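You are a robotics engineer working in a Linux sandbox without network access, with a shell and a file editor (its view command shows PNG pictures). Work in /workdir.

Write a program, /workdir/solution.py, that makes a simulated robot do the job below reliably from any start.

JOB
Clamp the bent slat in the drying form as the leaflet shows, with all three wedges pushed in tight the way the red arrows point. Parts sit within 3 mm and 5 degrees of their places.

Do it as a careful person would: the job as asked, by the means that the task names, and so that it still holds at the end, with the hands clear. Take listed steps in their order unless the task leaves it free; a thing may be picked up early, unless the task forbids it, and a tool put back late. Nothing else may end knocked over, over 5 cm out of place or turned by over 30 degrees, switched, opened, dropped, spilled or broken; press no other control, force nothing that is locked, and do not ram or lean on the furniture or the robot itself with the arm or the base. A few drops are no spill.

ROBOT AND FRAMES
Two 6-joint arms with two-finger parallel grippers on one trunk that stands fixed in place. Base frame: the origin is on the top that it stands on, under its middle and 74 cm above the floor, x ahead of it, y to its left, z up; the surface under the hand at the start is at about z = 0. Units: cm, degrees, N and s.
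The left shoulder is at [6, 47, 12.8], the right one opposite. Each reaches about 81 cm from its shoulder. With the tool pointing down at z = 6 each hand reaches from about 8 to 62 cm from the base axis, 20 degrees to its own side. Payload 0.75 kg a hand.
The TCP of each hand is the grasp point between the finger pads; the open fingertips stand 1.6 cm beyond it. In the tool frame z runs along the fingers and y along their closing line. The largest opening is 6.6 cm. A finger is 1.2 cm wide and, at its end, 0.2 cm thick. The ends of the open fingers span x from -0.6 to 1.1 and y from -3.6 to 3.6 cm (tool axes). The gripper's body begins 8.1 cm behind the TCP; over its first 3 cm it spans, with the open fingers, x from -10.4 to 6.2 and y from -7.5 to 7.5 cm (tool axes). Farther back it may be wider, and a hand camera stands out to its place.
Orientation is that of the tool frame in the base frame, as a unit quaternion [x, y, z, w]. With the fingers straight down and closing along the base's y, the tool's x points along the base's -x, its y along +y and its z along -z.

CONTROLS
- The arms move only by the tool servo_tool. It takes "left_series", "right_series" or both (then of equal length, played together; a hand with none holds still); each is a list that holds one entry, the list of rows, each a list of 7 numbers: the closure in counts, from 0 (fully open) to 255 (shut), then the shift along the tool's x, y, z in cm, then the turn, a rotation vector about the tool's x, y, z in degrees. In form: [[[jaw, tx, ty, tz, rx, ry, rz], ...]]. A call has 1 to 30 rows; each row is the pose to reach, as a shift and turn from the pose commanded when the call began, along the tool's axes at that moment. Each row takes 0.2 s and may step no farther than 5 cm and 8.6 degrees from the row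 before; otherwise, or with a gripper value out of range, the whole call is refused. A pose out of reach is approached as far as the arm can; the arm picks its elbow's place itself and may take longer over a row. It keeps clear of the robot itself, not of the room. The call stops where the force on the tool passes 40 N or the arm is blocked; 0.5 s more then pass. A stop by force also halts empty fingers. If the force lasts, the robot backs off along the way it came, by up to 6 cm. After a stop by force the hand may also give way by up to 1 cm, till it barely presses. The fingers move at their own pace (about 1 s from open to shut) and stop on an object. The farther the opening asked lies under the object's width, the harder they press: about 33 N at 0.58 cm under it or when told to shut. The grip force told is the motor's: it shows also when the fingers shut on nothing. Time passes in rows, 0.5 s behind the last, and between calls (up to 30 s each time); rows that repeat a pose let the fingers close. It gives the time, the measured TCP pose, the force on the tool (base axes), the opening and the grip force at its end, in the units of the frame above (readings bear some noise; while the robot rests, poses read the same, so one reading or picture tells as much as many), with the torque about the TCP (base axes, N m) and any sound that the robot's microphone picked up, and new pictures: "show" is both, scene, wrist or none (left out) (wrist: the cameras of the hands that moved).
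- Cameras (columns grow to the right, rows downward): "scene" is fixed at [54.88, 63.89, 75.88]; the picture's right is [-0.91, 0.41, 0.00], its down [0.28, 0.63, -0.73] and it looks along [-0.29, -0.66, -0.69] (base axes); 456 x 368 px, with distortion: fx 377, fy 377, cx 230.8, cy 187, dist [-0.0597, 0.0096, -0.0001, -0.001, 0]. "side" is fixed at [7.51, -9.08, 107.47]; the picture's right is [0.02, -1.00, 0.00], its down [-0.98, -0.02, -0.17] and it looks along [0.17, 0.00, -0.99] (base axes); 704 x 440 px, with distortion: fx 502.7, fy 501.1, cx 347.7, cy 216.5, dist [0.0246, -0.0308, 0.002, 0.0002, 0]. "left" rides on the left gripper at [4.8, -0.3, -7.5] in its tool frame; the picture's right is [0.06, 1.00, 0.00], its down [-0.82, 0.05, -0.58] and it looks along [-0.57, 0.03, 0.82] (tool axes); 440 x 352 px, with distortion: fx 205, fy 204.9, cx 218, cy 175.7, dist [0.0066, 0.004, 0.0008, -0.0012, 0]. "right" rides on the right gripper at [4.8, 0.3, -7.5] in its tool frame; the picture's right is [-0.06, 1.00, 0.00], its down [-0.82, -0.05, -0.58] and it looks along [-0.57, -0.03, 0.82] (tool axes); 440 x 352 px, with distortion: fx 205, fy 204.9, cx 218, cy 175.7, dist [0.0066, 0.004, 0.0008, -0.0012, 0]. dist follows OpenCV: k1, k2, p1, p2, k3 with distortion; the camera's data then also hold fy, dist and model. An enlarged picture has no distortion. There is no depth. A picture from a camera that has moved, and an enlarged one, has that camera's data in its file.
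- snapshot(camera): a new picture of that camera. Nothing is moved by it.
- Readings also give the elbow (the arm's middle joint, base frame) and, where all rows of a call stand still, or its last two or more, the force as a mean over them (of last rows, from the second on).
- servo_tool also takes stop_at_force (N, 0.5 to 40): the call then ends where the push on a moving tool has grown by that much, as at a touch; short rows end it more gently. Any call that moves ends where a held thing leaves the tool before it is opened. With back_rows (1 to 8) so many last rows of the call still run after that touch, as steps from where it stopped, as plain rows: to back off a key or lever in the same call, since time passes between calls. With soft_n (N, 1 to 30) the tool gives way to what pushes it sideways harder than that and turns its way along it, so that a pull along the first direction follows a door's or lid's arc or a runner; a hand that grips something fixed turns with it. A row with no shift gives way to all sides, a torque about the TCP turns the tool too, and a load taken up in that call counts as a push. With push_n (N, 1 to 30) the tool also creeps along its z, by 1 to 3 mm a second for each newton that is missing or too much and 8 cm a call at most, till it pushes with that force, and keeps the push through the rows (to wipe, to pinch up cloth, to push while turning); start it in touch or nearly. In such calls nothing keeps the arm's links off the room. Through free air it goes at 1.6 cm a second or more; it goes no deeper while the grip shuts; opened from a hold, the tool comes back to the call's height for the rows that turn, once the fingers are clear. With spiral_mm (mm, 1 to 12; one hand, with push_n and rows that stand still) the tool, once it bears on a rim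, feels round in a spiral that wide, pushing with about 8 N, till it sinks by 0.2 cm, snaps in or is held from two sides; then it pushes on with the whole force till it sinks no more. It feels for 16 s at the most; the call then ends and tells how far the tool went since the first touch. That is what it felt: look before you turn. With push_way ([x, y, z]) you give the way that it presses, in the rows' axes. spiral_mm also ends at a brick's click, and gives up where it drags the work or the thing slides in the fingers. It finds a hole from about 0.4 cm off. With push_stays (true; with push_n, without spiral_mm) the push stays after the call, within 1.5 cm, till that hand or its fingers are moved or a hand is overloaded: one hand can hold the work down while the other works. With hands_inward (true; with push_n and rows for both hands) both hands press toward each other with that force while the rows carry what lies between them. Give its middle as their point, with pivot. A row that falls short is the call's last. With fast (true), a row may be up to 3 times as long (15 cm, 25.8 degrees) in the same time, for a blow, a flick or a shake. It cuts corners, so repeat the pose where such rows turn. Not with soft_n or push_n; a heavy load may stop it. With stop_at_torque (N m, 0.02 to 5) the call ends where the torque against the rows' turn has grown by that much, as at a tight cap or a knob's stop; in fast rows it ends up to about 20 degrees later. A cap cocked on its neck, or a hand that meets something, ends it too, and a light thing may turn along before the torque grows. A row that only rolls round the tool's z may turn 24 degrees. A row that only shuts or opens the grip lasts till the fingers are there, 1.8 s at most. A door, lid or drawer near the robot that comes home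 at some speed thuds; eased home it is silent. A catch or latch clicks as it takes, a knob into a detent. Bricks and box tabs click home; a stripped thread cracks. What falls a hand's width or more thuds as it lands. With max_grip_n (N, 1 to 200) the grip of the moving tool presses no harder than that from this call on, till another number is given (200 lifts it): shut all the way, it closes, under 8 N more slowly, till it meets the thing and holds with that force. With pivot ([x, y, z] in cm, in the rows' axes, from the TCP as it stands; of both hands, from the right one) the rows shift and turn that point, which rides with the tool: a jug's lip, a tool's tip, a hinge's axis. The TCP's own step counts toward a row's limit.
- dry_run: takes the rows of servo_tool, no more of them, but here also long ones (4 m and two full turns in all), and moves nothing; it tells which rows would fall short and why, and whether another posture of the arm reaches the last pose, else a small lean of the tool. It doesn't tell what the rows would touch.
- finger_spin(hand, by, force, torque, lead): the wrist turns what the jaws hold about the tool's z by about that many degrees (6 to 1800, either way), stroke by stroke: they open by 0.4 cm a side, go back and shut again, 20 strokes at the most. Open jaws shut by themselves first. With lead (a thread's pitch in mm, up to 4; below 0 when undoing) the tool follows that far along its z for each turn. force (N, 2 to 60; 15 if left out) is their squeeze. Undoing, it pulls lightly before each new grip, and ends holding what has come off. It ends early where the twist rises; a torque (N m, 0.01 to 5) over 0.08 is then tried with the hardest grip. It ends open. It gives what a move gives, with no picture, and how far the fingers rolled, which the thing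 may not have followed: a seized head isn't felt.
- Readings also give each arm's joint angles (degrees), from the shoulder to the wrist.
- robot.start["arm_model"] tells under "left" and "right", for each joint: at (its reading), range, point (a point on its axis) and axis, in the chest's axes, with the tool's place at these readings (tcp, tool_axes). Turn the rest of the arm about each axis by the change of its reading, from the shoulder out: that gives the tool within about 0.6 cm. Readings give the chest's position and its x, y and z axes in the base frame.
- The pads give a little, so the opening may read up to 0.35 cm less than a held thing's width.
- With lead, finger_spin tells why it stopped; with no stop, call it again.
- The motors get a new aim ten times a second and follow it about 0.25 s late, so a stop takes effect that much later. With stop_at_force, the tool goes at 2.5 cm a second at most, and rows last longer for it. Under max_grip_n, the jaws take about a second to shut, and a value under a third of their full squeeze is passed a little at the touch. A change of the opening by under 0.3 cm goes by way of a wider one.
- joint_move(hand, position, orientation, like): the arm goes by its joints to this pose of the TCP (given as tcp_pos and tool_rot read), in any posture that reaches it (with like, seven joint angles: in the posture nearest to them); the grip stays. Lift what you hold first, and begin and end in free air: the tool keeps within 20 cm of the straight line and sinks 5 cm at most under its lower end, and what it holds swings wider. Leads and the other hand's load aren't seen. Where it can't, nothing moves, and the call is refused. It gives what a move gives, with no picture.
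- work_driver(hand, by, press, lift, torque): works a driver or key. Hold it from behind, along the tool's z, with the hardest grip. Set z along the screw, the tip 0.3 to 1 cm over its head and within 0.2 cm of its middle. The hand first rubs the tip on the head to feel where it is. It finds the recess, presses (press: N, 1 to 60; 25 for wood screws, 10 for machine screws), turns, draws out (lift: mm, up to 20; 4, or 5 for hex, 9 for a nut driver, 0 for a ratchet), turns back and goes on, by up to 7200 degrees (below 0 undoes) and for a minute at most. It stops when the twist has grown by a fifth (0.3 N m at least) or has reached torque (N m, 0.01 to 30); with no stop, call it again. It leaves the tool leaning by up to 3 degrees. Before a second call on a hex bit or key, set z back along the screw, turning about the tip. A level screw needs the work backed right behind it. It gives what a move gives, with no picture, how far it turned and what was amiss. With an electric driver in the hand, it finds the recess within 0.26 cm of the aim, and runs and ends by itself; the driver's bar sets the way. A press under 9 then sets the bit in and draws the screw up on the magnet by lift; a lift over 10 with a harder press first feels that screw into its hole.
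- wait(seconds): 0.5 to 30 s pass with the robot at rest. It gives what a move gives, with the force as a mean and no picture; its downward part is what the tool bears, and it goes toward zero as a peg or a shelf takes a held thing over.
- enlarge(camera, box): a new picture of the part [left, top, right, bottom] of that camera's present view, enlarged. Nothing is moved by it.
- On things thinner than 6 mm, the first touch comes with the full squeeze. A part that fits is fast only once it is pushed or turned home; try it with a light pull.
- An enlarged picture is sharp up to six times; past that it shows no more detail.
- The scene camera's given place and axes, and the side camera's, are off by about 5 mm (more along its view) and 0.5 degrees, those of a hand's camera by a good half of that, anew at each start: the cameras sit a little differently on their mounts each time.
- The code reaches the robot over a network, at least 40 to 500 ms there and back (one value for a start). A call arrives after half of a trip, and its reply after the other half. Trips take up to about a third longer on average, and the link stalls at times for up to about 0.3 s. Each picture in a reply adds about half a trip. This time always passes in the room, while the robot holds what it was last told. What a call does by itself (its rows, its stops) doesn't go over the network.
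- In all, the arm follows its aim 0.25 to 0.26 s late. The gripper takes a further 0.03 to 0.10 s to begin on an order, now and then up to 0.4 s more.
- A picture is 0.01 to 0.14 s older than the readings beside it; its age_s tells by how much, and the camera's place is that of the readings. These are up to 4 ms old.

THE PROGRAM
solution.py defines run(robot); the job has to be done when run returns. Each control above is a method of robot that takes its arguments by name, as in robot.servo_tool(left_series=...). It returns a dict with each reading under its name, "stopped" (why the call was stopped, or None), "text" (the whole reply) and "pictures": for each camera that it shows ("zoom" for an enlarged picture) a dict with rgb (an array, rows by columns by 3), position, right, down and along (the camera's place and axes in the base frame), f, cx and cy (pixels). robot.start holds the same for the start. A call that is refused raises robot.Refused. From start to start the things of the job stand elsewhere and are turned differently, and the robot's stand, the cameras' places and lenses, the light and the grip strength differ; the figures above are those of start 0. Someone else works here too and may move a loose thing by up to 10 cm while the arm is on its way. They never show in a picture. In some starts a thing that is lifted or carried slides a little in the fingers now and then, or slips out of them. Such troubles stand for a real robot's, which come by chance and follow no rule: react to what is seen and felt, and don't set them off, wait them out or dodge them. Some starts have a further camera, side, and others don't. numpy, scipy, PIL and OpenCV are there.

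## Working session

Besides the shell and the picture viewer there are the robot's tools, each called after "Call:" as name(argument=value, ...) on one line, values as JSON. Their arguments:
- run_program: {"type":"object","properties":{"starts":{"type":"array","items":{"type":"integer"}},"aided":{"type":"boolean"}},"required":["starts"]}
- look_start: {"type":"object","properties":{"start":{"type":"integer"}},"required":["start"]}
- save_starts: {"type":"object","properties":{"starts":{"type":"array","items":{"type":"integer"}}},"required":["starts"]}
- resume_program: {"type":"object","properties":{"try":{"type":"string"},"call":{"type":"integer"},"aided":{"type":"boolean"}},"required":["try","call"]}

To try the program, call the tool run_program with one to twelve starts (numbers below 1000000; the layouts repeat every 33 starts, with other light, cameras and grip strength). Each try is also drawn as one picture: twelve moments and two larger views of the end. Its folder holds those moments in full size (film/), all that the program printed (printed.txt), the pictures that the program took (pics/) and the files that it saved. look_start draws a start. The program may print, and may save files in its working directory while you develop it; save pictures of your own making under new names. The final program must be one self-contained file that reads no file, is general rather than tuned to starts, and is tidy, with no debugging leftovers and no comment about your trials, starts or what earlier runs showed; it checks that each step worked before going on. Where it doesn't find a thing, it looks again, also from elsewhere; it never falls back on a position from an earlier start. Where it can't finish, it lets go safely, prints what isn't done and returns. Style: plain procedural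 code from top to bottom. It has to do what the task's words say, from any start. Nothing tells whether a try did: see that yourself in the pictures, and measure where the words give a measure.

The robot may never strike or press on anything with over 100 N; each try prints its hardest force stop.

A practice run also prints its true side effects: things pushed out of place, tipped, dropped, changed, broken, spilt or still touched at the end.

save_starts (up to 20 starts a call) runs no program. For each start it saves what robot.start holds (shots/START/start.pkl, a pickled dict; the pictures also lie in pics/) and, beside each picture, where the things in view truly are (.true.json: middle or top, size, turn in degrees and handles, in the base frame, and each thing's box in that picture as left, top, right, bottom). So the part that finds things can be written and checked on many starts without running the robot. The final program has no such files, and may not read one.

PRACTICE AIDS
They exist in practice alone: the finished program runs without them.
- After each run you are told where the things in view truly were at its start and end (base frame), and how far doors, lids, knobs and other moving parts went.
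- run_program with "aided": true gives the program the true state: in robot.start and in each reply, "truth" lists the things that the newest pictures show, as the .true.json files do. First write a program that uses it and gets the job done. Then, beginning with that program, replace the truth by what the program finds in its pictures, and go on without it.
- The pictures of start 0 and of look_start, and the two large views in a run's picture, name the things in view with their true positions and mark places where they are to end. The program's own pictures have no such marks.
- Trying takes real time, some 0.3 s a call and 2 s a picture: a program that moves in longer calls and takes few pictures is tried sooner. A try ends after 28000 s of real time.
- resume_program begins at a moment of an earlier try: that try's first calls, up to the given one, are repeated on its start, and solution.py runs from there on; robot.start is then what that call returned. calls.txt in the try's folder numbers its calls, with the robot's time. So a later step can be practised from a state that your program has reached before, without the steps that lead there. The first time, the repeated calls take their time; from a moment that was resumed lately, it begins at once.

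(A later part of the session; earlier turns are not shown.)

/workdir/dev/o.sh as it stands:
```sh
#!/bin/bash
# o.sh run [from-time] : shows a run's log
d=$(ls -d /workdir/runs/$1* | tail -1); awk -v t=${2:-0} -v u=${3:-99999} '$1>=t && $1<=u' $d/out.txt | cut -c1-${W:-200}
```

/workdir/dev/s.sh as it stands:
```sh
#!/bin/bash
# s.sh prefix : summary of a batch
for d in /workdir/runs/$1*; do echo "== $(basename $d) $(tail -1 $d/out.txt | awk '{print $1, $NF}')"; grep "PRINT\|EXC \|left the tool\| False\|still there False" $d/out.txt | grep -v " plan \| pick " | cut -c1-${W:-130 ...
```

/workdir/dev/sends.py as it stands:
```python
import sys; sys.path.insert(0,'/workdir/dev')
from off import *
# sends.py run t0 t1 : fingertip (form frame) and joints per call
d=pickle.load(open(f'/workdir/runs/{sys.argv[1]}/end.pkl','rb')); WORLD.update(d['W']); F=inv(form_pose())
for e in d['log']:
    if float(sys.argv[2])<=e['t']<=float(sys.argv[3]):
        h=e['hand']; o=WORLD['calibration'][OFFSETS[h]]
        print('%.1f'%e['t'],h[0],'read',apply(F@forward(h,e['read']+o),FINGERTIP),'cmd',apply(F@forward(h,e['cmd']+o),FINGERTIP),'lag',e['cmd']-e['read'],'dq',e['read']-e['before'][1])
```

```bash
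cd /workdir; dev/s.sh 022 ; W=170 dev/o.sh 022_start2 90 175 | grep -v "search [dwb]"
```

```text
== 022_start0 1040.0 138
 172.3    lies slat False v[25] share 0.32 n 46 change [ 0.  0.  0.  0. -0. -0.]
 172.3  still there False
 177.8    lies slat False v[26] share 0.54 n 98 change [ 0.  0.  0.  0. -0. -0.]
 187.6    lies slat False v[27] share 0.40 n 64 change [ 0.  0.  0.  0. -0. -0.]
 187.6 PRINT trouble: the slat isn't seen at its place
1040.0 PRINT the slat is clamped
== 022_start11 1106.3 164
 629.2 PRINT trouble: the fingers don't get round the wedge
 840.1 PRINT trouble: the fingers don't get round the wedge
 926.0 PRINT trouble: the fingers don't get round the wedge
1007.9 PRINT trouble: the fingers don't get round the wedge
1100.7 PRINT trouble: the fingers don't get round the wedge
1106.3 PRINT not done: wedge 3
== 022_start12 973.2 137
 232.0    lies block False v[31] share 0.32 n 36 change [ 0.  0.  0. -0. -0. -0.]
 232.0  still there False
 236.0    lies block False v[32] share 0.31 n 49 change [ 0.  0.  0. -0. -0. -0.]
 243.8    lies block False v[33] share 0.47 n 67 change [ 0.  0.  0. -0. -0. -0.]
 243.8 PRINT trouble: the block isn't seen at its place
 973.2 PRINT the slat is clamped
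== 022_start13 1231.8 159
 422.4 PRINT trouble: the dog's pin doesn't go into its hole
 611.6 PRINT trouble: the wedge comes to rest too high
1231.8 PRINT the slat is clamped
== 022_start14 901.4 126
 901.4 PRINT the slat is clamped
== 022_start2 191.9 48
 166.5     send right {} moved [ 15.54 -12.84   6.19] F [-3.1, -5.7, -0.7] stopped in row 21 (right hand): the held thing left the
 166.5 PRINT trouble: the right arm was stopped on its way: stopped in row 21 (right hand): the held thing left the tool; the comm
 184.7 PRINT trouble: there is no way to grip the slat and bring it to its place
 184.7 PRINT trouble: there is no way to grip the slat and bring it to its place
 184.7 PRINT trouble: there is no way to grip the slat and bring it to its place
 184.7 PRINT trouble: there is no way to grip the slat and bring it to its place
 191.9 PRINT not done: slat, block, dog 1, dog 2, dog 3, wedge 1, wedge 2, wedge 3
== 022_start3 1075.3 128
1075.3 PRINT the slat is clamped
== 022_start5 1122.8 140
 600.9    lies wedge False v[84] share 0.10 n 9 change [-0.  0.  0. -0. -0.  0.]
1053.4 PRINT trouble: the wedge doesn't come to be tight
1122.8 PRINT the slat is clamped
 107.2    lies slat True v[21] share 0.94 n 96 change [-0.29 -0.23 -0.   -0.08 -0.02  0.6 ]
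 110.9    lies slat True v[22] share 0.91 n 93 change [-0.07 -0.07  0.01  0.   -0.05  0.08]
 117.1     feel left beyond 0 left [ 0.    0.05 -0.11] F [1.4, -1.2, 2.3]
 120.3  pick slat True opening 1.13
 124.4    in hand v[23] share 0.44 n 15 change [ 0.02  0.04  0.28  2.16 -0.23 -0.95] opening 1.13
 124.4    form v[23] share 0.47 n 25 [0. 0. 0. 0. 0. 0.]
 132.4     feel left beyond 0.25 left [ 0.09 -0.08  0.02] F [0.9, 2.9, 9.0]
 132.4  let go left [-0.09  0.08  0.02  0.11  0.1  -0.22] F [0.9, 2.9, 9.0]
 137.4   plan slat [15.   15.    2.47] cost 3.6 right 13 True cpu 0.7
 137.4  PICK slat right [15.   14.8   3.28] yaw -90.0 tilt 21.0 -> [ 33.24 -11.18   6.03] yaw 90.2 tilt 21.0
 148.2    lies slat True v[24] share 0.71 n 75 change [-0.21 -0.66 -0.04 -0.05  1.1   1.24]
 151.8    lies slat True v[25] share 0.99 n 73 change [-0.06  0.57 -0.11  1.24 -0.2  -1.54]
 157.8     feel right beyond 0 left [ 0.01 -0.03  0.2 ] F [-0.2, 1.1, 1.6]
 161.1  pick slat True opening 1.12
 166.5     send right {} moved [ 15.54 -12.84   6.19] F [-3.1, -5.7, -0.7] stopped in row 21 (right hand): the held thing left the tool; the commanded pose is now the mea
 166.5 PRINT trouble: the right arm was stopped on its way: stopped in row 21 (right hand): the held thing left the tool; the commanded pose is now the measured one
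 166.5  let go right [-0. -0.  0. -0. -0.  0.] F [-3.1, -5.7, -0.7]
```

```bash
cd /workdir && W=170 dev/o.sh 022_start11 690 860 | grep -v "form v\|lies [sbd]\|ERROR\|STEP\|offset"; grep -h "feel\|let go" runs/022_start14/out.txt | cut -c1-130
```

```text
 694.0     feel right beyond 0 left [ 0.02 -0.07  0.05] F [-0.1, 0.5, 2.6]
 697.3  pick wedge True opening 2.03
 706.5    in hand v[102] share 0.98 n 41 change [ 0.3   0.05  0.11  0.94  0.08 -0.02] opening 2.01
 720.3     feel right beyond 0 left [-0.05  0.05 -0.08] F [-0.4, 1.4, 1.2]
 724.5     settle right left 0.15 [ 0.05 -0.14  0.05] in 0.0 s
 725.6     feel right beyond 0.1 left [0.04 0.03 0.18] F [0.7, -1.5, 3.9]
 725.6  let go right [ 0.07 -0.01  0.13  0.   -0.29  0.02] F [0.7, -1.5, 3.9]
 735.4    lies wedge True v[104] share 1.00 n 85 change [-0.05 -0.12 -0.03 -0.23 -0.02  0.18]
 739.9    lies wedge True v[106] share 1.00 n 78 change [ 0.   -0.01 -0.02 -0.21 -0.01  0.12]
 739.9  EXCESS 1 -1.838
 739.9  push wedge right [21.43 -7.55  5.8 ] yaw 90.0 tilt 16.0 length 1.84
 755.9     feel right beyond 0 left [-0.04 -0.08  0.24] F [1.0, 0.8, 2.7]
 769.3  PUSHED wedge from 0.00 to 1.54 went 1.534
 769.3   creep 0.20>0.19 0.20>0.21 0.20>0.23 0.09>0.14 0.02>0.02
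 776.4    lies wedge True v[108] share 1.00 n 87 change [ 0.05 -0.02 -0.02  0.1   0.15 -0.33]
 781.0    lies wedge True v[110] share 1.00 n 87 change [-0.01 -0.03 -0.01 -0.14  0.05  0.18]
 781.0  EXCESS 1 -0.248
 789.0     settle right left 0.18 [ 0.04 -0.08  0.3 ] in 0.0 s
 794.7     feel right beyond 0 left [ 0.01 -0.06  0.43] F [-0.3, 0.5, 2.4]
 806.6  PUSHED wedge from 1.53 to 1.78 went 1.775
 806.6   creep 0.20>0.28 0.17>0.13 0.09>0.12 0.03>0.02 0.02>0.02
 813.9    lies wedge True v[112] share 1.00 n 88 change [ 0.03  0.01 -0.01  0.17  0.04 -0.13]
 818.6    lies wedge True v[114] share 1.00 n 86 change [-0.02 -0.02  0.01 -0.04 -0.01 -0.  ]
 818.6  EXCESS 1 -0.008
 818.6   plan wedge [ 20.67 -38.15   2.07] cost 2.1 right 18 True cpu 1.3
 818.6  PICK wedge right [ 18.88 -37.71   4.79] yaw -13.0 tilt 8.2 -> [ 24.12 -15.38   7.53] yaw 102.2 tilt 8.0
 830.8    lies wedge True v[116] share 0.96 n 52 change [-0.16 -0.06  0.    0.    0.    0.08]
 835.2    lies wedge True v[118] share 1.00 n 53 change [-0.02 -0.01 -0.07  0.   -0.01  0.09]
 840.1     feel right beyond 0 left [-0.    0.02  1.35] F [-0.6, 0.9, 3.2]
 840.1 PRINT trouble: the fingers don't get round the wedge
 117.7     feel left beyond 0 left [-0.12  0.13  0.09] F [-1.3, 0.8, 0.2]
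 135.6     feel left beyond 0.25 left [0.05 0.04 0.08] F [0.8, -0.9, 10.8]
 135.6  let go left [ 0.1   0.04  0.07 -0.28  0.06 -0.12] F [0.8, -0.9, 10.8]
 162.5     feel left beyond 0 left [-0.03  0.   -0.29] F [1.0, -1.0, 1.6]
 196.2     feel left beyond 0 left [ 0.03 -0.11 -0.1 ] F [0.0, -0.6, 2.5]
 212.8     feel left beyond 0.25 left [ 0.01 -0.03 -0.06] F [0.4, -0.6, 5.9]
 212.8  let go left [ 0.09 -0.06 -0.03 -0.19  0.14 -0.14] F [0.4, -0.6, 5.9]
 233.6     feel left beyond 0 left [-0.02 -0.13 -0.1 ] F [0.9, -0.3, 1.5]
 282.3     feel right beyond 0 left [-0.06  0.12  0.01] F [1.6, -0.3, 2.1]
 306.6     feel right beyond 0 left [0.02 0.09 0.15] F [0.3, 2.1, 2.6]
 306.6  let go right [ 0.13 -0.17  0.81  0.01 -0.48 -0.16] F [0.3, 2.1, 2.6]
 335.7     feel right beyond 0 left [0.13 0.11 0.  ] F [0.2, 1.1, 2.3]
 354.0     feel right beyond 0 left [0.07 0.02 0.11] F [1.5, 1.1, 2.9]
 354.0  let go right [ 0.18  0.05  0.79 -0.05  0.12 -0.07] F [1.5, 1.1, 2.9]
 380.3     feel right beyond 0 left [ 0.07  0.01 -0.05] F [0.8, 1.2, 2.3]
 399.1     feel right beyond 0 left [ 0.09 -0.04 -0.03] F [0.8, 1.0, 3.0]
 399.1  let go right [ 0.18  0.02  0.71  0.09 -0.01 -0.27] F [0.8, 1.0, 3.0]
 431.4     feel right beyond 0 left [0.01 0.05 0.08] F [0.5, 0.8, 1.7]
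 459.8     feel right beyond 0 left [ 0.04  0.09 -0.  ] F [0.6, 1.1, 1.6]
 464.6     feel right beyond 0.1 left [-0.01  0.    0.08] F [-2.2, -5.5, 1.1]
 464.6  let go right [-0.1  -0.19  0.05 -0.02  0.09  0.2 ] F [-2.2, -5.5, 1.1]
 491.9     feel right beyond 0 left [0.01 0.02 0.16] F [-0.8, 0.7, 2.3]
 539.0     feel right beyond 0 left [-0.12  0.09 -0.09] F [-0.4, 1.3, 1.4]
 587.6     feel right beyond 0 left [-0.01 -0.05 -0.01] F [0.2, 1.8, 2.8]
 610.9     feel right beyond 0 left [0.02 0.   0.15] F [0.6, -0.2, 1.7]
 615.0     feel right beyond 0.1 left [-0.03  0.07 -0.03] F [-2.8, -4.3, 0.1]
 615.0  let go right [ 0.11 -0.08 -0.05 -0.08  0.11 -0.06] F [-2.8, -4.3, 0.1]
 643.6     feel right beyond 0 left [-0.04  0.13 -0.  ] F [1.2, 0.1, 2.0]
 679.9     feel right beyond 0 left [ 0.08  0.11 -0.02] F [1.2, 0.9, 3.1]
 716.3     feel right beyond 0 left [-0.    0.04  0.05] F [1.3, -0.5, 2.3]
 737.9     feel right beyond 0 left [0.17 0.07 0.09] F [-0.6, 0.3, 2.1]
 743.5     feel right beyond 0.1 left [-0.03 -0.04  0.28] F [-2.4, -3.7, 6.2]
 743.5  let go right [ 0.02 -0.06  0.34 -0.12 -0.07 -0.33] F [-2.4, -3.7, 6.2]
 769.6     feel right beyond 0 left [-0.06 -0.02 -0.02] F [0.1, 0.6, 2.6]
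 807.6     feel right beyond 0 left [0.33 0.17 0.35] F [0.8, 0.8, 2.1]
```

```bash
cd /workdir && python3 dev/sends.py 022_start11 830 841;  echo; python3 dev/sends.py 022_start11 622 630; echo; W=150 dev/o.sh 022_start13 395 425;  python3 dev/sends.py 022_start13 400 412;  W=150 dev/o.sh 022_start13 595 615;python3 dev/sends.py 022_start13 604 612
```

```text
830.8 r read [ -5.72 -36.38   9.47] cmd [ -5.71 -36.47   8.77] lag [-0.34  0.26  1.26  0.07 -1.85 -0.92] dq [ -54.48  -48.62   61.5    18.65   -3.16 -217.55]
833.5 r read [ -5.75 -36.45   9.48] cmd [ -5.71 -36.47   8.77] lag [-0.23  0.38  1.2   0.13 -1.95 -0.25] dq [-0.11 -0.12  0.06 -0.06  0.1  -0.67]
835.2 r read [ -6.46 -36.48   5.46] cmd [ -6.47 -36.3    4.58] lag [ 0.14  1.47  0.98  0.48 -2.46 -0.51] dq [ 1.01  2.77  6.7   0.44 -9.88  0.  ]
837.2 r read [ -6.59 -36.3    5.06] cmd [ -6.19 -35.98   4.57] lag [-0.31  1.23  0.21  0.6  -2.15 -0.59] dq [ 0.65  1.13  0.16  0.17 -0.66  0.12]
838.1 r read [ -6.38 -36.18   5.14] cmd [ -5.96 -35.95   4.68] lag [-0.5   0.9   0.35  0.51 -2.16 -0.68] dq [-0.31  0.42 -0.45  0.25  0.01 -0.09]
839.2 r read [ -6.42 -36.2    4.91] cmd [ -6.39 -36.21   4.06] lag [-0.47  1.29  1.07  0.46 -2.36 -0.71] dq [-0.08 -0.05  0.53  0.09 -0.78 -0.19]
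840.1 r read [ -6.41 -36.2    4.55] cmd [ -6.42 -36.23   3.27] lag [-0.4   2.1   1.51  0.48 -3.47 -0.76] dq [-0.04  0.43  0.51  0.09 -1.08 -0.21]

623.6 r read [ -6.31 -36.09   9.13] cmd [ -6.25 -35.98   9.4 ] lag [ 0.14 -0.59 -0.21  0.04  0.09 -0.09] dq [ 0.23  0.02  0.09 -0.08 -0.04  0.72]
625.1 r read [ -6.19 -36.29   5.42] cmd [ -6.17 -36.08   5.3 ] lag [ 0.55  0.43 -0.    0.01 -0.49  0.52] dq [-0.66  4.12  5.36 -0.16 -9.56 -0.49]
627.2 r read [ -6.15 -36.15   4.85] cmd [ -6.23 -35.95   4.8 ] lag [ 0.67  0.32 -0.09  0.04 -0.11  0.8 ] dq [ 0.31  1.07  0.58  0.03 -1.65  0.25]
628.3 r read [ -6.25 -36.14   4.11] cmd [ -6.23 -35.95   4.  ] lag [ 0.39  0.53 -0.09  0.09 -0.38  0.53] dq [ 0.29  1.03  1.02 -0.06 -1.98  0.27]
629.2 r read [ -6.27 -36.15   4.08] cmd [ -6.21 -35.99   3.2 ] lag [ 0.13  1.73  0.89  0.19 -2.73  0.22] dq [ 0.02  0.13 -0.01 -0.01  0.04  0.02]

 396.0     settle right left 0.22 [ 0.13 -0.14  0.22] in 0.0 s
 397.5     settle right left 0.18 [ 0.14 -0.07 -0.16] in 0.0 s
 401.8     feel right beyond 0 left [0.22 0.12 0.77] F [0.5, -0.4, 13.3]
 405.7     settle right left 0.23 [ 0.2  -0.07  0.05] in 0.0 s
 406.9     settle right left 0.28 [ 0.18 -0.14  0.31] in 0.0 s
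 412.6     feel right beyond 0 left [0.3  0.11 0.73] F [1.2, -2.0, 9.0]
 415.1     settle right left 0.39 [-0.3   0.25  0.04] in 0.0 s
 416.6     settle right left 0.26 [-0.15  0.14  0.28] in 0.0 s
 418.1     settle right left 0.16 [-0.13  0.06 -0.13] in 0.0 s
 422.4     feel right beyond 0 left [0.06 0.29 0.74] F [0.6, 1.7, 9.1]
 422.4 PRINT trouble: the dog's pin doesn't go into its hole
400.8 r read [-5.37  0.51  7.17] cmd [-5.42  1.01  7.63] lag [ 0.24 -0.15 -0.5   0.16 -0.42  0.18] dq [ 0.01  0.26 -0.15  0.07 -0.01 -0.01]
401.8 r read [-5.23  0.71  7.2 ] cmd [-5.55  0.76  6.86] lag [ 0.3   0.22  0.27  0.09 -0.17  0.25] dq [-0.06 -0.09  0.22  0.06 -0.97 -0.06]
404.4 r read [-5.66  0.2   9.05] cmd [-5.73  0.69 11.25] lag [ 0.3  -2.03 -0.65  0.03  0.03  0.01] dq [ 0.16 -1.54 -1.39  0.06  4.06  0.33]
405.7 r read [-5.55  0.22  8.67] cmd [-5.92  0.53  9.76] lag [ 0.48 -0.96 -0.48  0.12  0.51  0.15] dq [-0.1  -0.19  1.17 -0.02 -1.75 -0.18]
406.9 r read [-5.58  0.14  8.53] cmd [-6.12  0.6   9.  ] lag [ 0.69 -0.17 -0.6   0.23  0.4   0.31] dq [-0.    0.18 -0.07 -0.02  0.3   0.01]
408.2 r read [-5.6   0.18  8.06] cmd [-6.28  0.8   8.77] lag [ 0.84 -0.53 -0.41  0.37  0.01  0.36] dq [ 0.05  0.6  -0.1  -0.04 -0.09  0.12]
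409.3 r read [-5.59  0.19  7.96] cmd [-6.31  0.73  8.41] lag [ 0.87 -0.47 -0.01  0.29 -0.31  0.5 ] dq [-0.03 -0.03  0.28  0.06 -0.41 -0.12]
410.5 r read [-5.57  0.17  7.52] cmd [-6.31  0.71  7.75] lag [ 0.87 -0.09 -0.26  0.41 -0.02  0.48] dq [ 0.    0.12  0.72 -0.13 -1.03  0.03]
411.5 r read [-5.53  0.21  7.18] cmd [-6.31  0.72  7.3 ] lag [ 0.88  0.03 -0.28  0.41  0.13  0.52] dq [-0.01  0.16  0.47 -0.01 -0.88 -0.02]
 595.5  pick wedge True opening 2.16
 602.8    in hand v[84] share 0.99 n 70 change [ 0.21  0.01  0.09 -0.69  3.91 -2.99] opening 2.12
 602.8    form v[83] share 0.96 n 45 [ 0.14 -0.18 -0.17 -0.05  0.02 -0.12]
 611.6     feel right beyond 0 left [0.1  0.06 2.33] F [0.8, 0.9, 1.2]
 611.6 PRINT trouble: the wedge comes to rest too high
605.2 r read [-3.92  5.53 10.18] cmd [-3.71  5.56 12.39] lag [-0.11 -2.31  0.25 -0.27 -0.52  0.32] dq [-0.01 -1.75  4.31 -0.35 -6.54  3.27]
606.3 r read [-3.92  5.34  9.38] cmd [-3.6   5.49 11.27] lag [-0.11 -1.71 -0.24 -0.4  -0.28  0.38] dq [-0.08 -0.07  1.83 -0.02 -2.12  0.09]
607.2 r read [-3.85  5.4   9.41] cmd [-3.45  5.77 10.99] lag [-0.04 -0.81 -1.23 -0.59  0.36  0.44] dq [-0.03 -0.    0.03 -0.02 -0.29  0.07]
608.3 r read [-3.65  5.45  9.57] cmd [-3.45  5.88 10.61] lag [ 0.11 -0.4  -0.93 -0.39 -0.05  0.66] dq [-0.05  0.05 -0.35 -0.38  0.11 -0.16]
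609.4 r read [-3.62  5.48  9.27] cmd [-3.71  5.7   9.81] lag [ 0.1  -0.42 -0.12  0.3  -0.22 -0.38] dq [ 0.11  0.23  0.25 -0.49 -0.55  1.03]
610.5 r read [-3.71  5.52  8.9 ] cmd [-3.68  5.7   9.46] lag [ 0.09 -0.56  0.17 -0.09 -0.67 -0.04] dq [-0.01  0.36  0.05  0.4  -0.11 -0.65]
611.6 r read [-3.72  5.5   8.66] cmd [-3.67  5.7   9.11] lag [ 0.09 -0.45  0.22 -0.14 -0.84  0.11] dq [-0.01  0.11  0.29  0.06 -0.39 -0.16]
```

```bash
cd /workdir && wc -l src/*.py && cat src/10_geometry.py
```

```text
  285 src/10_geometry.py
  352 src/20_arm.py
  254 src/30_views.py
  320 src/40_finding.py
  176 src/50_planning.py
  309 src/60_handling.py
  275 src/90_run.py
 1971 total
"""Clamps the bent slat in the drying form, in the leaflet's order: slat, curved block, three dogs, three wedges.

The hand cameras find the form, which also serves to calibrate both arms, and then the loose parts. Each part is
measured before it is gripped, again in the hand, and once more in its place. Poses are 4 x 4 matrices in the true
base frame; units are cm, degrees and N.
"""
import itertools

import cv2
import numpy as np
from numpy.linalg import inv, norm
from scipy.ndimage import gaussian_filter1d
from scipy.spatial.transform import Rotation


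class Trouble(Exception):
    """A step can't be finished; the text says what is amiss."""


# ---------------------------------------------------------------- poses

def rot_x(angle):
    c, s = np.cos(np.radians(angle)), np.sin(np.radians(angle))
    return np.array([[1, 0, 0], [0, c, -s], [0, s, c]])


def rot_y(angle):
    c, s = np.cos(np.radians(angle)), np.sin(np.radians(angle))
    return np.array([[c, 0, s], [0, 1, 0], [-s, 0, c]])


def rot_z(angle):
    c, s = np.cos(np.radians(angle)), np.sin(np.radians(angle))
    return np.array([[c, -s, 0], [s, c, 0], [0, 0, 1]])


def rot_vec(vector):
    return cv2.Rodrigues(np.radians(np.array(vector, float)))[0]


def pose(rotation=np.eye(3), position=(0, 0, 0)):
    matrix = np.eye(4)
    matrix[:3, :3], matrix[:3, 3] = rotation, position
    return matrix


def shift(*vector):
    return pose(position=np.ravel(vector))


def twist(six):
    return pose(rot_vec(six[3:6]), six[:3])


def untwist(matrix):
    return np.r_[matrix[:3, 3], Rotation.from_matrix(matrix[:3, :3]).as_rotvec(degrees=True)]


def apply(matrix, points):
    return np.asarray(points, float) @ matrix[:3, :3].T + matrix[:3, 3]


def unit(vectors):
    return vectors / (norm(vectors, axis=-1, keepdims=True) + 1e-12)


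def bearing(vector):
    return np.degrees(np.arctan2(vector[1], vector[0]))


def wrap(angle):
    return (angle + 180) % 360 - 180


def pointing_down(yaw, tilt=0.0):
    """Tool axes with the camera looking towards yaw; a positive tilt makes it look more steeply down."""
    return rot_z(yaw) @ rot_y(180 + tilt)


# ---------------------------------------------------------------- shapes
# A solid is an upright prism: (outline counter-clockwise, bottom, top).
# A row of edges is: point, direction, and the normals of the two faces that meet there.
# A row of skin is: point, normal, area.

BOARD_TOP = 2.75
ARC_CENTRE = 30.6
ARC_HALF_ANGLE = 27.05
SLAT_RADII, SLAT_HEIGHT, SLAT_CROWN = (30.0, 31.2), 4.9, 1.22
BLOCK_RADII, BLOCK_HEIGHT = (31.2, 33.2), 3.0
STATIONS = (18.0, 0.0, -18.0)
HOLES = np.array([[-3.81, 11.41], [-5.66, 0.25], [-3.98, -10.93]])
DOG_RADIUS, DOG_LENGTH, PIN_LENGTH = 1.2, 7.6, 2.0
DOG_PROFILE = [(0, 0), (0.57, 0), (0.79, 0.28), (0.79, PIN_LENGTH), (DOG_RADIUS, PIN_LENGTH), (DOG_RADIUS, 7.2),
               (0.88, DOG_LENGTH), (0, DOG_LENGTH)]
WEDGE_OUTLINE, WEDGE_HEIGHT = np.array([[-3.2, -1.2], [3.2, -0.56], [3.2, 0.56], [-3.2, 1.2]]), 4.2
SHEET_HALF_WIDTH, SHEET_LENGTH, SHEET_LEAN, LEAFLET_DEPTH = 21.0, 29.7, 27.0, 19.3


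def rectangle(x0, x1, y0, y1):
    return np.array([[x0, y0], [x1, y0], [x1, y1], [x0, y1]], float)


def circle(centre, radius, corners=12):
    angles = np.linspace(0, 2 * np.pi, corners, endpoint=False)
    return np.array(centre) + radius * np.c_[np.cos(angles), np.sin(angles)]


def arc(centre_x, radius, half_angle, pieces=18):
    angles = np.radians(np.linspace(-half_angle, half_angle, pieces + 1))
    return np.c_[centre_x - radius * np.cos(angles), -radius * np.sin(angles)]


def station_frame(angle, radius, height=0.0):
    """A frame on the form's arc, with x along the red arrows and y away from the former."""
    return shift(ARC_CENTRE, 0, height) @ pose(rot_z(90 - angle)) @ shift(0, radius, 0)


def prism_edges(outline, bottom, top, spacing=0.5):
    """Edges of a prism; with no bottom, those of a mark drawn at the height top."""
    sides = np.roll(outline, -1, 0) - outline
    along = np.c_[unit(sides), np.zeros(len(sides))]
    out = along @ rot_z(90)
    rows = []
    for k, side in enumerate(sides):
        count = max(1, round(norm(side) / spacing))
        for point in outline[k] + np.outer((np.arange(count) + 0.5) / count, side):
            rows.append([*point, top, *along[k], 0, 0, 1, *(out[k] if bottom is not None else (0, 0, -1))])
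            if bottom is not None:
                rows.append([*point, bottom, *along[k], 0, 0, -1, *out[k]])
        if bottom is not None and along[k] @ along[k - 1] < 0.9:
            for z in np.arange(bottom + spacing / 2, top, spacing):
                rows.append([*outline[k], z, 0, 0, 1, *out[k - 1], *out[k]])
    return np.array(rows)


def face_skin(corners, spacing):
    """Skin of a four-sided face whose corners run counter-clockwise as seen from outside."""
    a, b, c, d = np.array(corners, float)
    wide, high = max(1, round(norm(b - a + c - d) / 2 / spacing)), max(1, round(norm(d - a) / spacing))
    area = np.cross(c - a, d - b) / 2
    return [[*((a + (b - a) * u) * (1 - v) + (d + (c - d) * u) * v), *unit(area), norm(area) / wide / high]
            for u in (np.arange(wide) + 0.5) / wide for v in (np.arange(high) + 0.5) / high]


def prism_shape(outline, height, spacing, edge_spacing):
    """A loose part that is a prism; its outline pairs off from both ends into four-sided pieces."""
    low = np.c_[outline, np.full(len(outline), -height / 2)]
    high = low * [1, 1, -1]
    skin = []
    for k in range(len(outline)):
        skin += face_skin([low[k - 1], low[k], high[k], high[k - 1]], spacing)
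    for k in range(len(outline) // 2 - 1):
        skin += face_skin(high[[k, k + 1, -k - 2, -k - 1]], spacing)
        skin += face_skin(low[[-k - 1, -k - 2, k + 1, k]], spacing)
    return {"solids": [(outline, -height / 2, height / 2)], "skin": np.array(skin),
            "edges": prism_edges(outline, -height / 2, height / 2, edge_spacing)}


def band_outline(radii, share):
    inner, outer = (arc(np.mean(radii), radius, share * ARC_HALF_ANGLE, round(18 * share)) for radius in radii)
    return np.r_[outer, inner[::-1]]


def band_shape(radii, height, crown):
    """The slat or the block, whose top falls by crown to its ends; x runs from its middle to the arc's centre.

    The ends count several times over, as they alone tell where it is along its own curve.
    """
    shape = prism_shape(band_outline(radii, 1), height, 1.3, 0.5)
    edges = shape["edges"] = np.repeat(shape["edges"], np.where(abs(shape["edges"][:, 3]) > 0.8, 4, 1), axis=0)
    fall = crown / (np.mean(radii) * np.sin(np.radians(ARC_HALF_ANGLE))) ** 2
    edges[:, 5] -= (edges[:, 2] / height + 0.5) * 2 * fall * edges[:, 1] * edges[:, 4]
    for rows in (edges, shape["skin"]):
        rows[:, 2] -= (rows[:, 2] / height + 0.5) * fall * rows[:, 1] ** 2
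    shape["solids"] = [(band_outline(radii, share), -height / 2, height / 2 - crown * share ** 2)
                       for share in ((1, 0.7, 0.35) if crown else (1,))]
    return shape


def dog_shape():
    """The dog, with its origin in its middle and z towards its head."""
    profile = np.array([[r, 0, z - DOG_LENGTH / 2] for r, z in DOG_PROFILE])
    normals = unit(np.diff(profile, axis=0)) @ rot_y(-90)
    edges, skin = [], []
    for k, (a, b) in enumerate(zip(profile, profile[1:])):
        for angle in range(0, 360, 15):
            here, before, after = rot_z(angle), rot_z(angle - 7.5), rot_z(angle + 7.5)
            if k:
                edges.append(np.r_[here @ a, here[:, 1], here @ normals[k - 1], here @ normals[k]])
            for part in np.arange(0.15, abs(b[2] - a[2]), 0.3) / norm(b - a):
                edges.append(np.r_[here @ (a + (b - a) * part), here @ unit(b - a),
                                   before @ normals[k], after @ normals[k]])
        for angle in range(0, 360, 36):
            here, after = rot_z(angle), rot_z(angle + 36)
            skin += face_skin([here @ a, after @ a, after @ b, here @ b], 0.9)
    shoulder = PIN_LENGTH - DOG_LENGTH / 2
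    return {"edges": np.array(edges), "skin": np.array(skin),
            "solids": [(circle((0, 0), DOG_RADIUS - 0.02), shoulder, DOG_LENGTH / 2 - 0.5),
                       (circle((0, 0), 0.78), shoulder, DOG_LENGTH / 2),
                       (circle((0, 0), 0.7, 8), 0.2 - DOG_LENGTH / 2, shoulder)]}


def form_shape():
    """The form, with its origin on the table under the board's middle and x from the holes to the former."""
    solids = [(rectangle(-8.98, 8.98, -18, 18), 0, BOARD_TOP),
              (np.r_[arc(ARC_CENTRE - 0.03, 30.0, 26.98), [[8.23, -13.61], [8.23, 13.61]]], BOARD_TOP, 6.0)]
    for side in (1, -1):
        stop = np.c_[rectangle(*sorted((0, side * 1.5)), 28.65, 33.2), np.zeros(4)]
        solids.append((apply(station_frame(side * 27.58, 0), stop)[:, :2], BOARD_TOP, 4.8))
    marks = [circle(hole, 0.805) for hole in HOLES]
    marks += [circle(screw, 0.41, 6) for screw in itertools.product((7.57, -7.57), (16.615, -16.615))]
    arrow = [[-4.79, 0.2], [-4.79, -0.2], [-3.21, -0.2], [-3.21, -0.69], [-2.02, 0], [-3.21, 0.69], [-3.21, 0.2]]
    marks += [apply(station_frame(angle, 36.66), np.c_[arrow, np.zeros(7)])[:, :2] for angle in STATIONS]
    edges = [prism_edges(*solid, 0.6) for solid in solids] + [prism_edges(mark, None, BOARD_TOP) for mark in marks]
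    return {"solids": solids, "edges": np.vstack(edges)}


def leaflet_shape():
    """The leaflet's easel, with its origin in the middle of the front foot, x to the back, y up and z along it."""
    up = rot_z(-SHEET_LEAN)[:, 1]
    facing = rot_z(-SHEET_LEAN) @ [-1, 0, 0]
    skin = []
    for inset, weight in ((0.75, 1), (-0.75, -1)):
        spots = [(inset, z) for z in np.linspace(-19, 19, 14)]
        spots += [(rise, side * (SHEET_HALF_WIDTH - inset)) for rise in range(2, 24, 3) for side in (1, -1)]
        skin += [[*(up * rise + [0, 0, z]), *facing, weight] for rise, z in spots]
    outline = np.array([[0, 0], [LEAFLET_DEPTH, 0], up[:2] * SHEET_LENGTH])
    return {"solids": [(outline, -SHEET_HALF_WIDTH, SHEET_HALF_WIDTH)], "skin": np.array(skin)}


SHAPES = {
    "form": form_shape(),
    "leaflet": leaflet_shape(),
    "slat": band_shape(SLAT_RADII, SLAT_HEIGHT, SLAT_CROWN),
    "block": band_shape(BLOCK_RADII, BLOCK_HEIGHT, 0),
    "dog": dog_shape(),
    "wedge": prism_shape(WEDGE_OUTLINE, WEDGE_HEIGHT, 0.9, 0.3),
    "stand": prism_shape(rectangle(-8.5, 8.5, -1.8, 1.8), 2.6, 1.3, 0.5),
}


def cross_2d(a, b):
    return a[..., 0] * b[..., 1] - a[..., 1] * b[..., 0]


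def first_hit(thing, origin, rays):
    """How far along each ray, in lengths of that ray, the thing is met."""
    local = inv(thing["pose"])
    origin, all_rays = apply(local, origin), rays @ local[:3, :3].T + 1e-9
    nearest = np.full(len(rays), np.inf)
    for outline, bottom, top in SHAPES[thing["kind"]]["solids"]:
        box = (np.array([[*outline.min(0), bottom], [*outline.max(0), top]]) - origin)[:, None] / all_rays
        near = np.maximum(box.min(0).max(1), 0) < box.max(0).min(1)
        if not near.any():
            continue
        rays = all_rays[near]
        sides, corners = np.roll(outline, -1, 0) - outline, outline - origin[:2]
        across = cross_2d(rays[:, None], sides) + 1e-12
        far, along = cross_2d(corners, sides) / across, cross_2d(corners, rays[:, None]) / across
        crossing, z = (along >= 0) & (along < 1), origin[2] + far * rays[:, 2:]
        hit = np.where(crossing & (far > 0) & (z > bottom) & (z < top), far, np.inf).min(1)
        for level in (bottom, top):
            reach = (level - origin[2]) / rays[:, 2]
            inside = (crossing & (far > reach[:, None])).sum(1) % 2 == 1
            hit = np.where(inside & (reach > 0), np.minimum(hit, reach), hit)
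        nearest[near] = np.minimum(nearest[near], hit)
    return nearest


def distance_to(thing, points, within=7.0):
    """Signed distance of points from a thing, told up to about the distance within."""
    points = apply(inv(thing["pose"]), points)
    nearest = np.full(len(points), within)
    for outline, bottom, top in SHAPES[thing["kind"]]["solids"]:
        near = ((points > np.r_[outline.min(0), bottom] - within) & (points < np.r_[outline.max(0), top] + within)).all(1)
        if near.any():
            sides, offsets = np.roll(outline, -1, 0) - outline, points[near, None, :2] - outline
            along = np.clip((offsets * sides).sum(2) / (sides * sides).sum(1), 0, 1)
            flat = norm(offsets - along[..., None] * sides, axis=2).min(1)
            spans = (offsets[..., 1] >= 0) != (offsets[..., 1] >= sides[:, 1])
            inside = (spans & (cross_2d(sides, offsets) * sides[:, 1] > 0)).sum(1) % 2 == 1
            flat, high = np.where(inside, -flat, flat), np.maximum(bottom - points[near, 2], points[near, 2] - top)
            gap = np.hypot(np.maximum(flat, 0), np.maximum(high, 0)) + np.minimum(np.maximum(flat, high), 0)
            nearest[near] = np.minimum(nearest[near], gap)
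    return nearest
```

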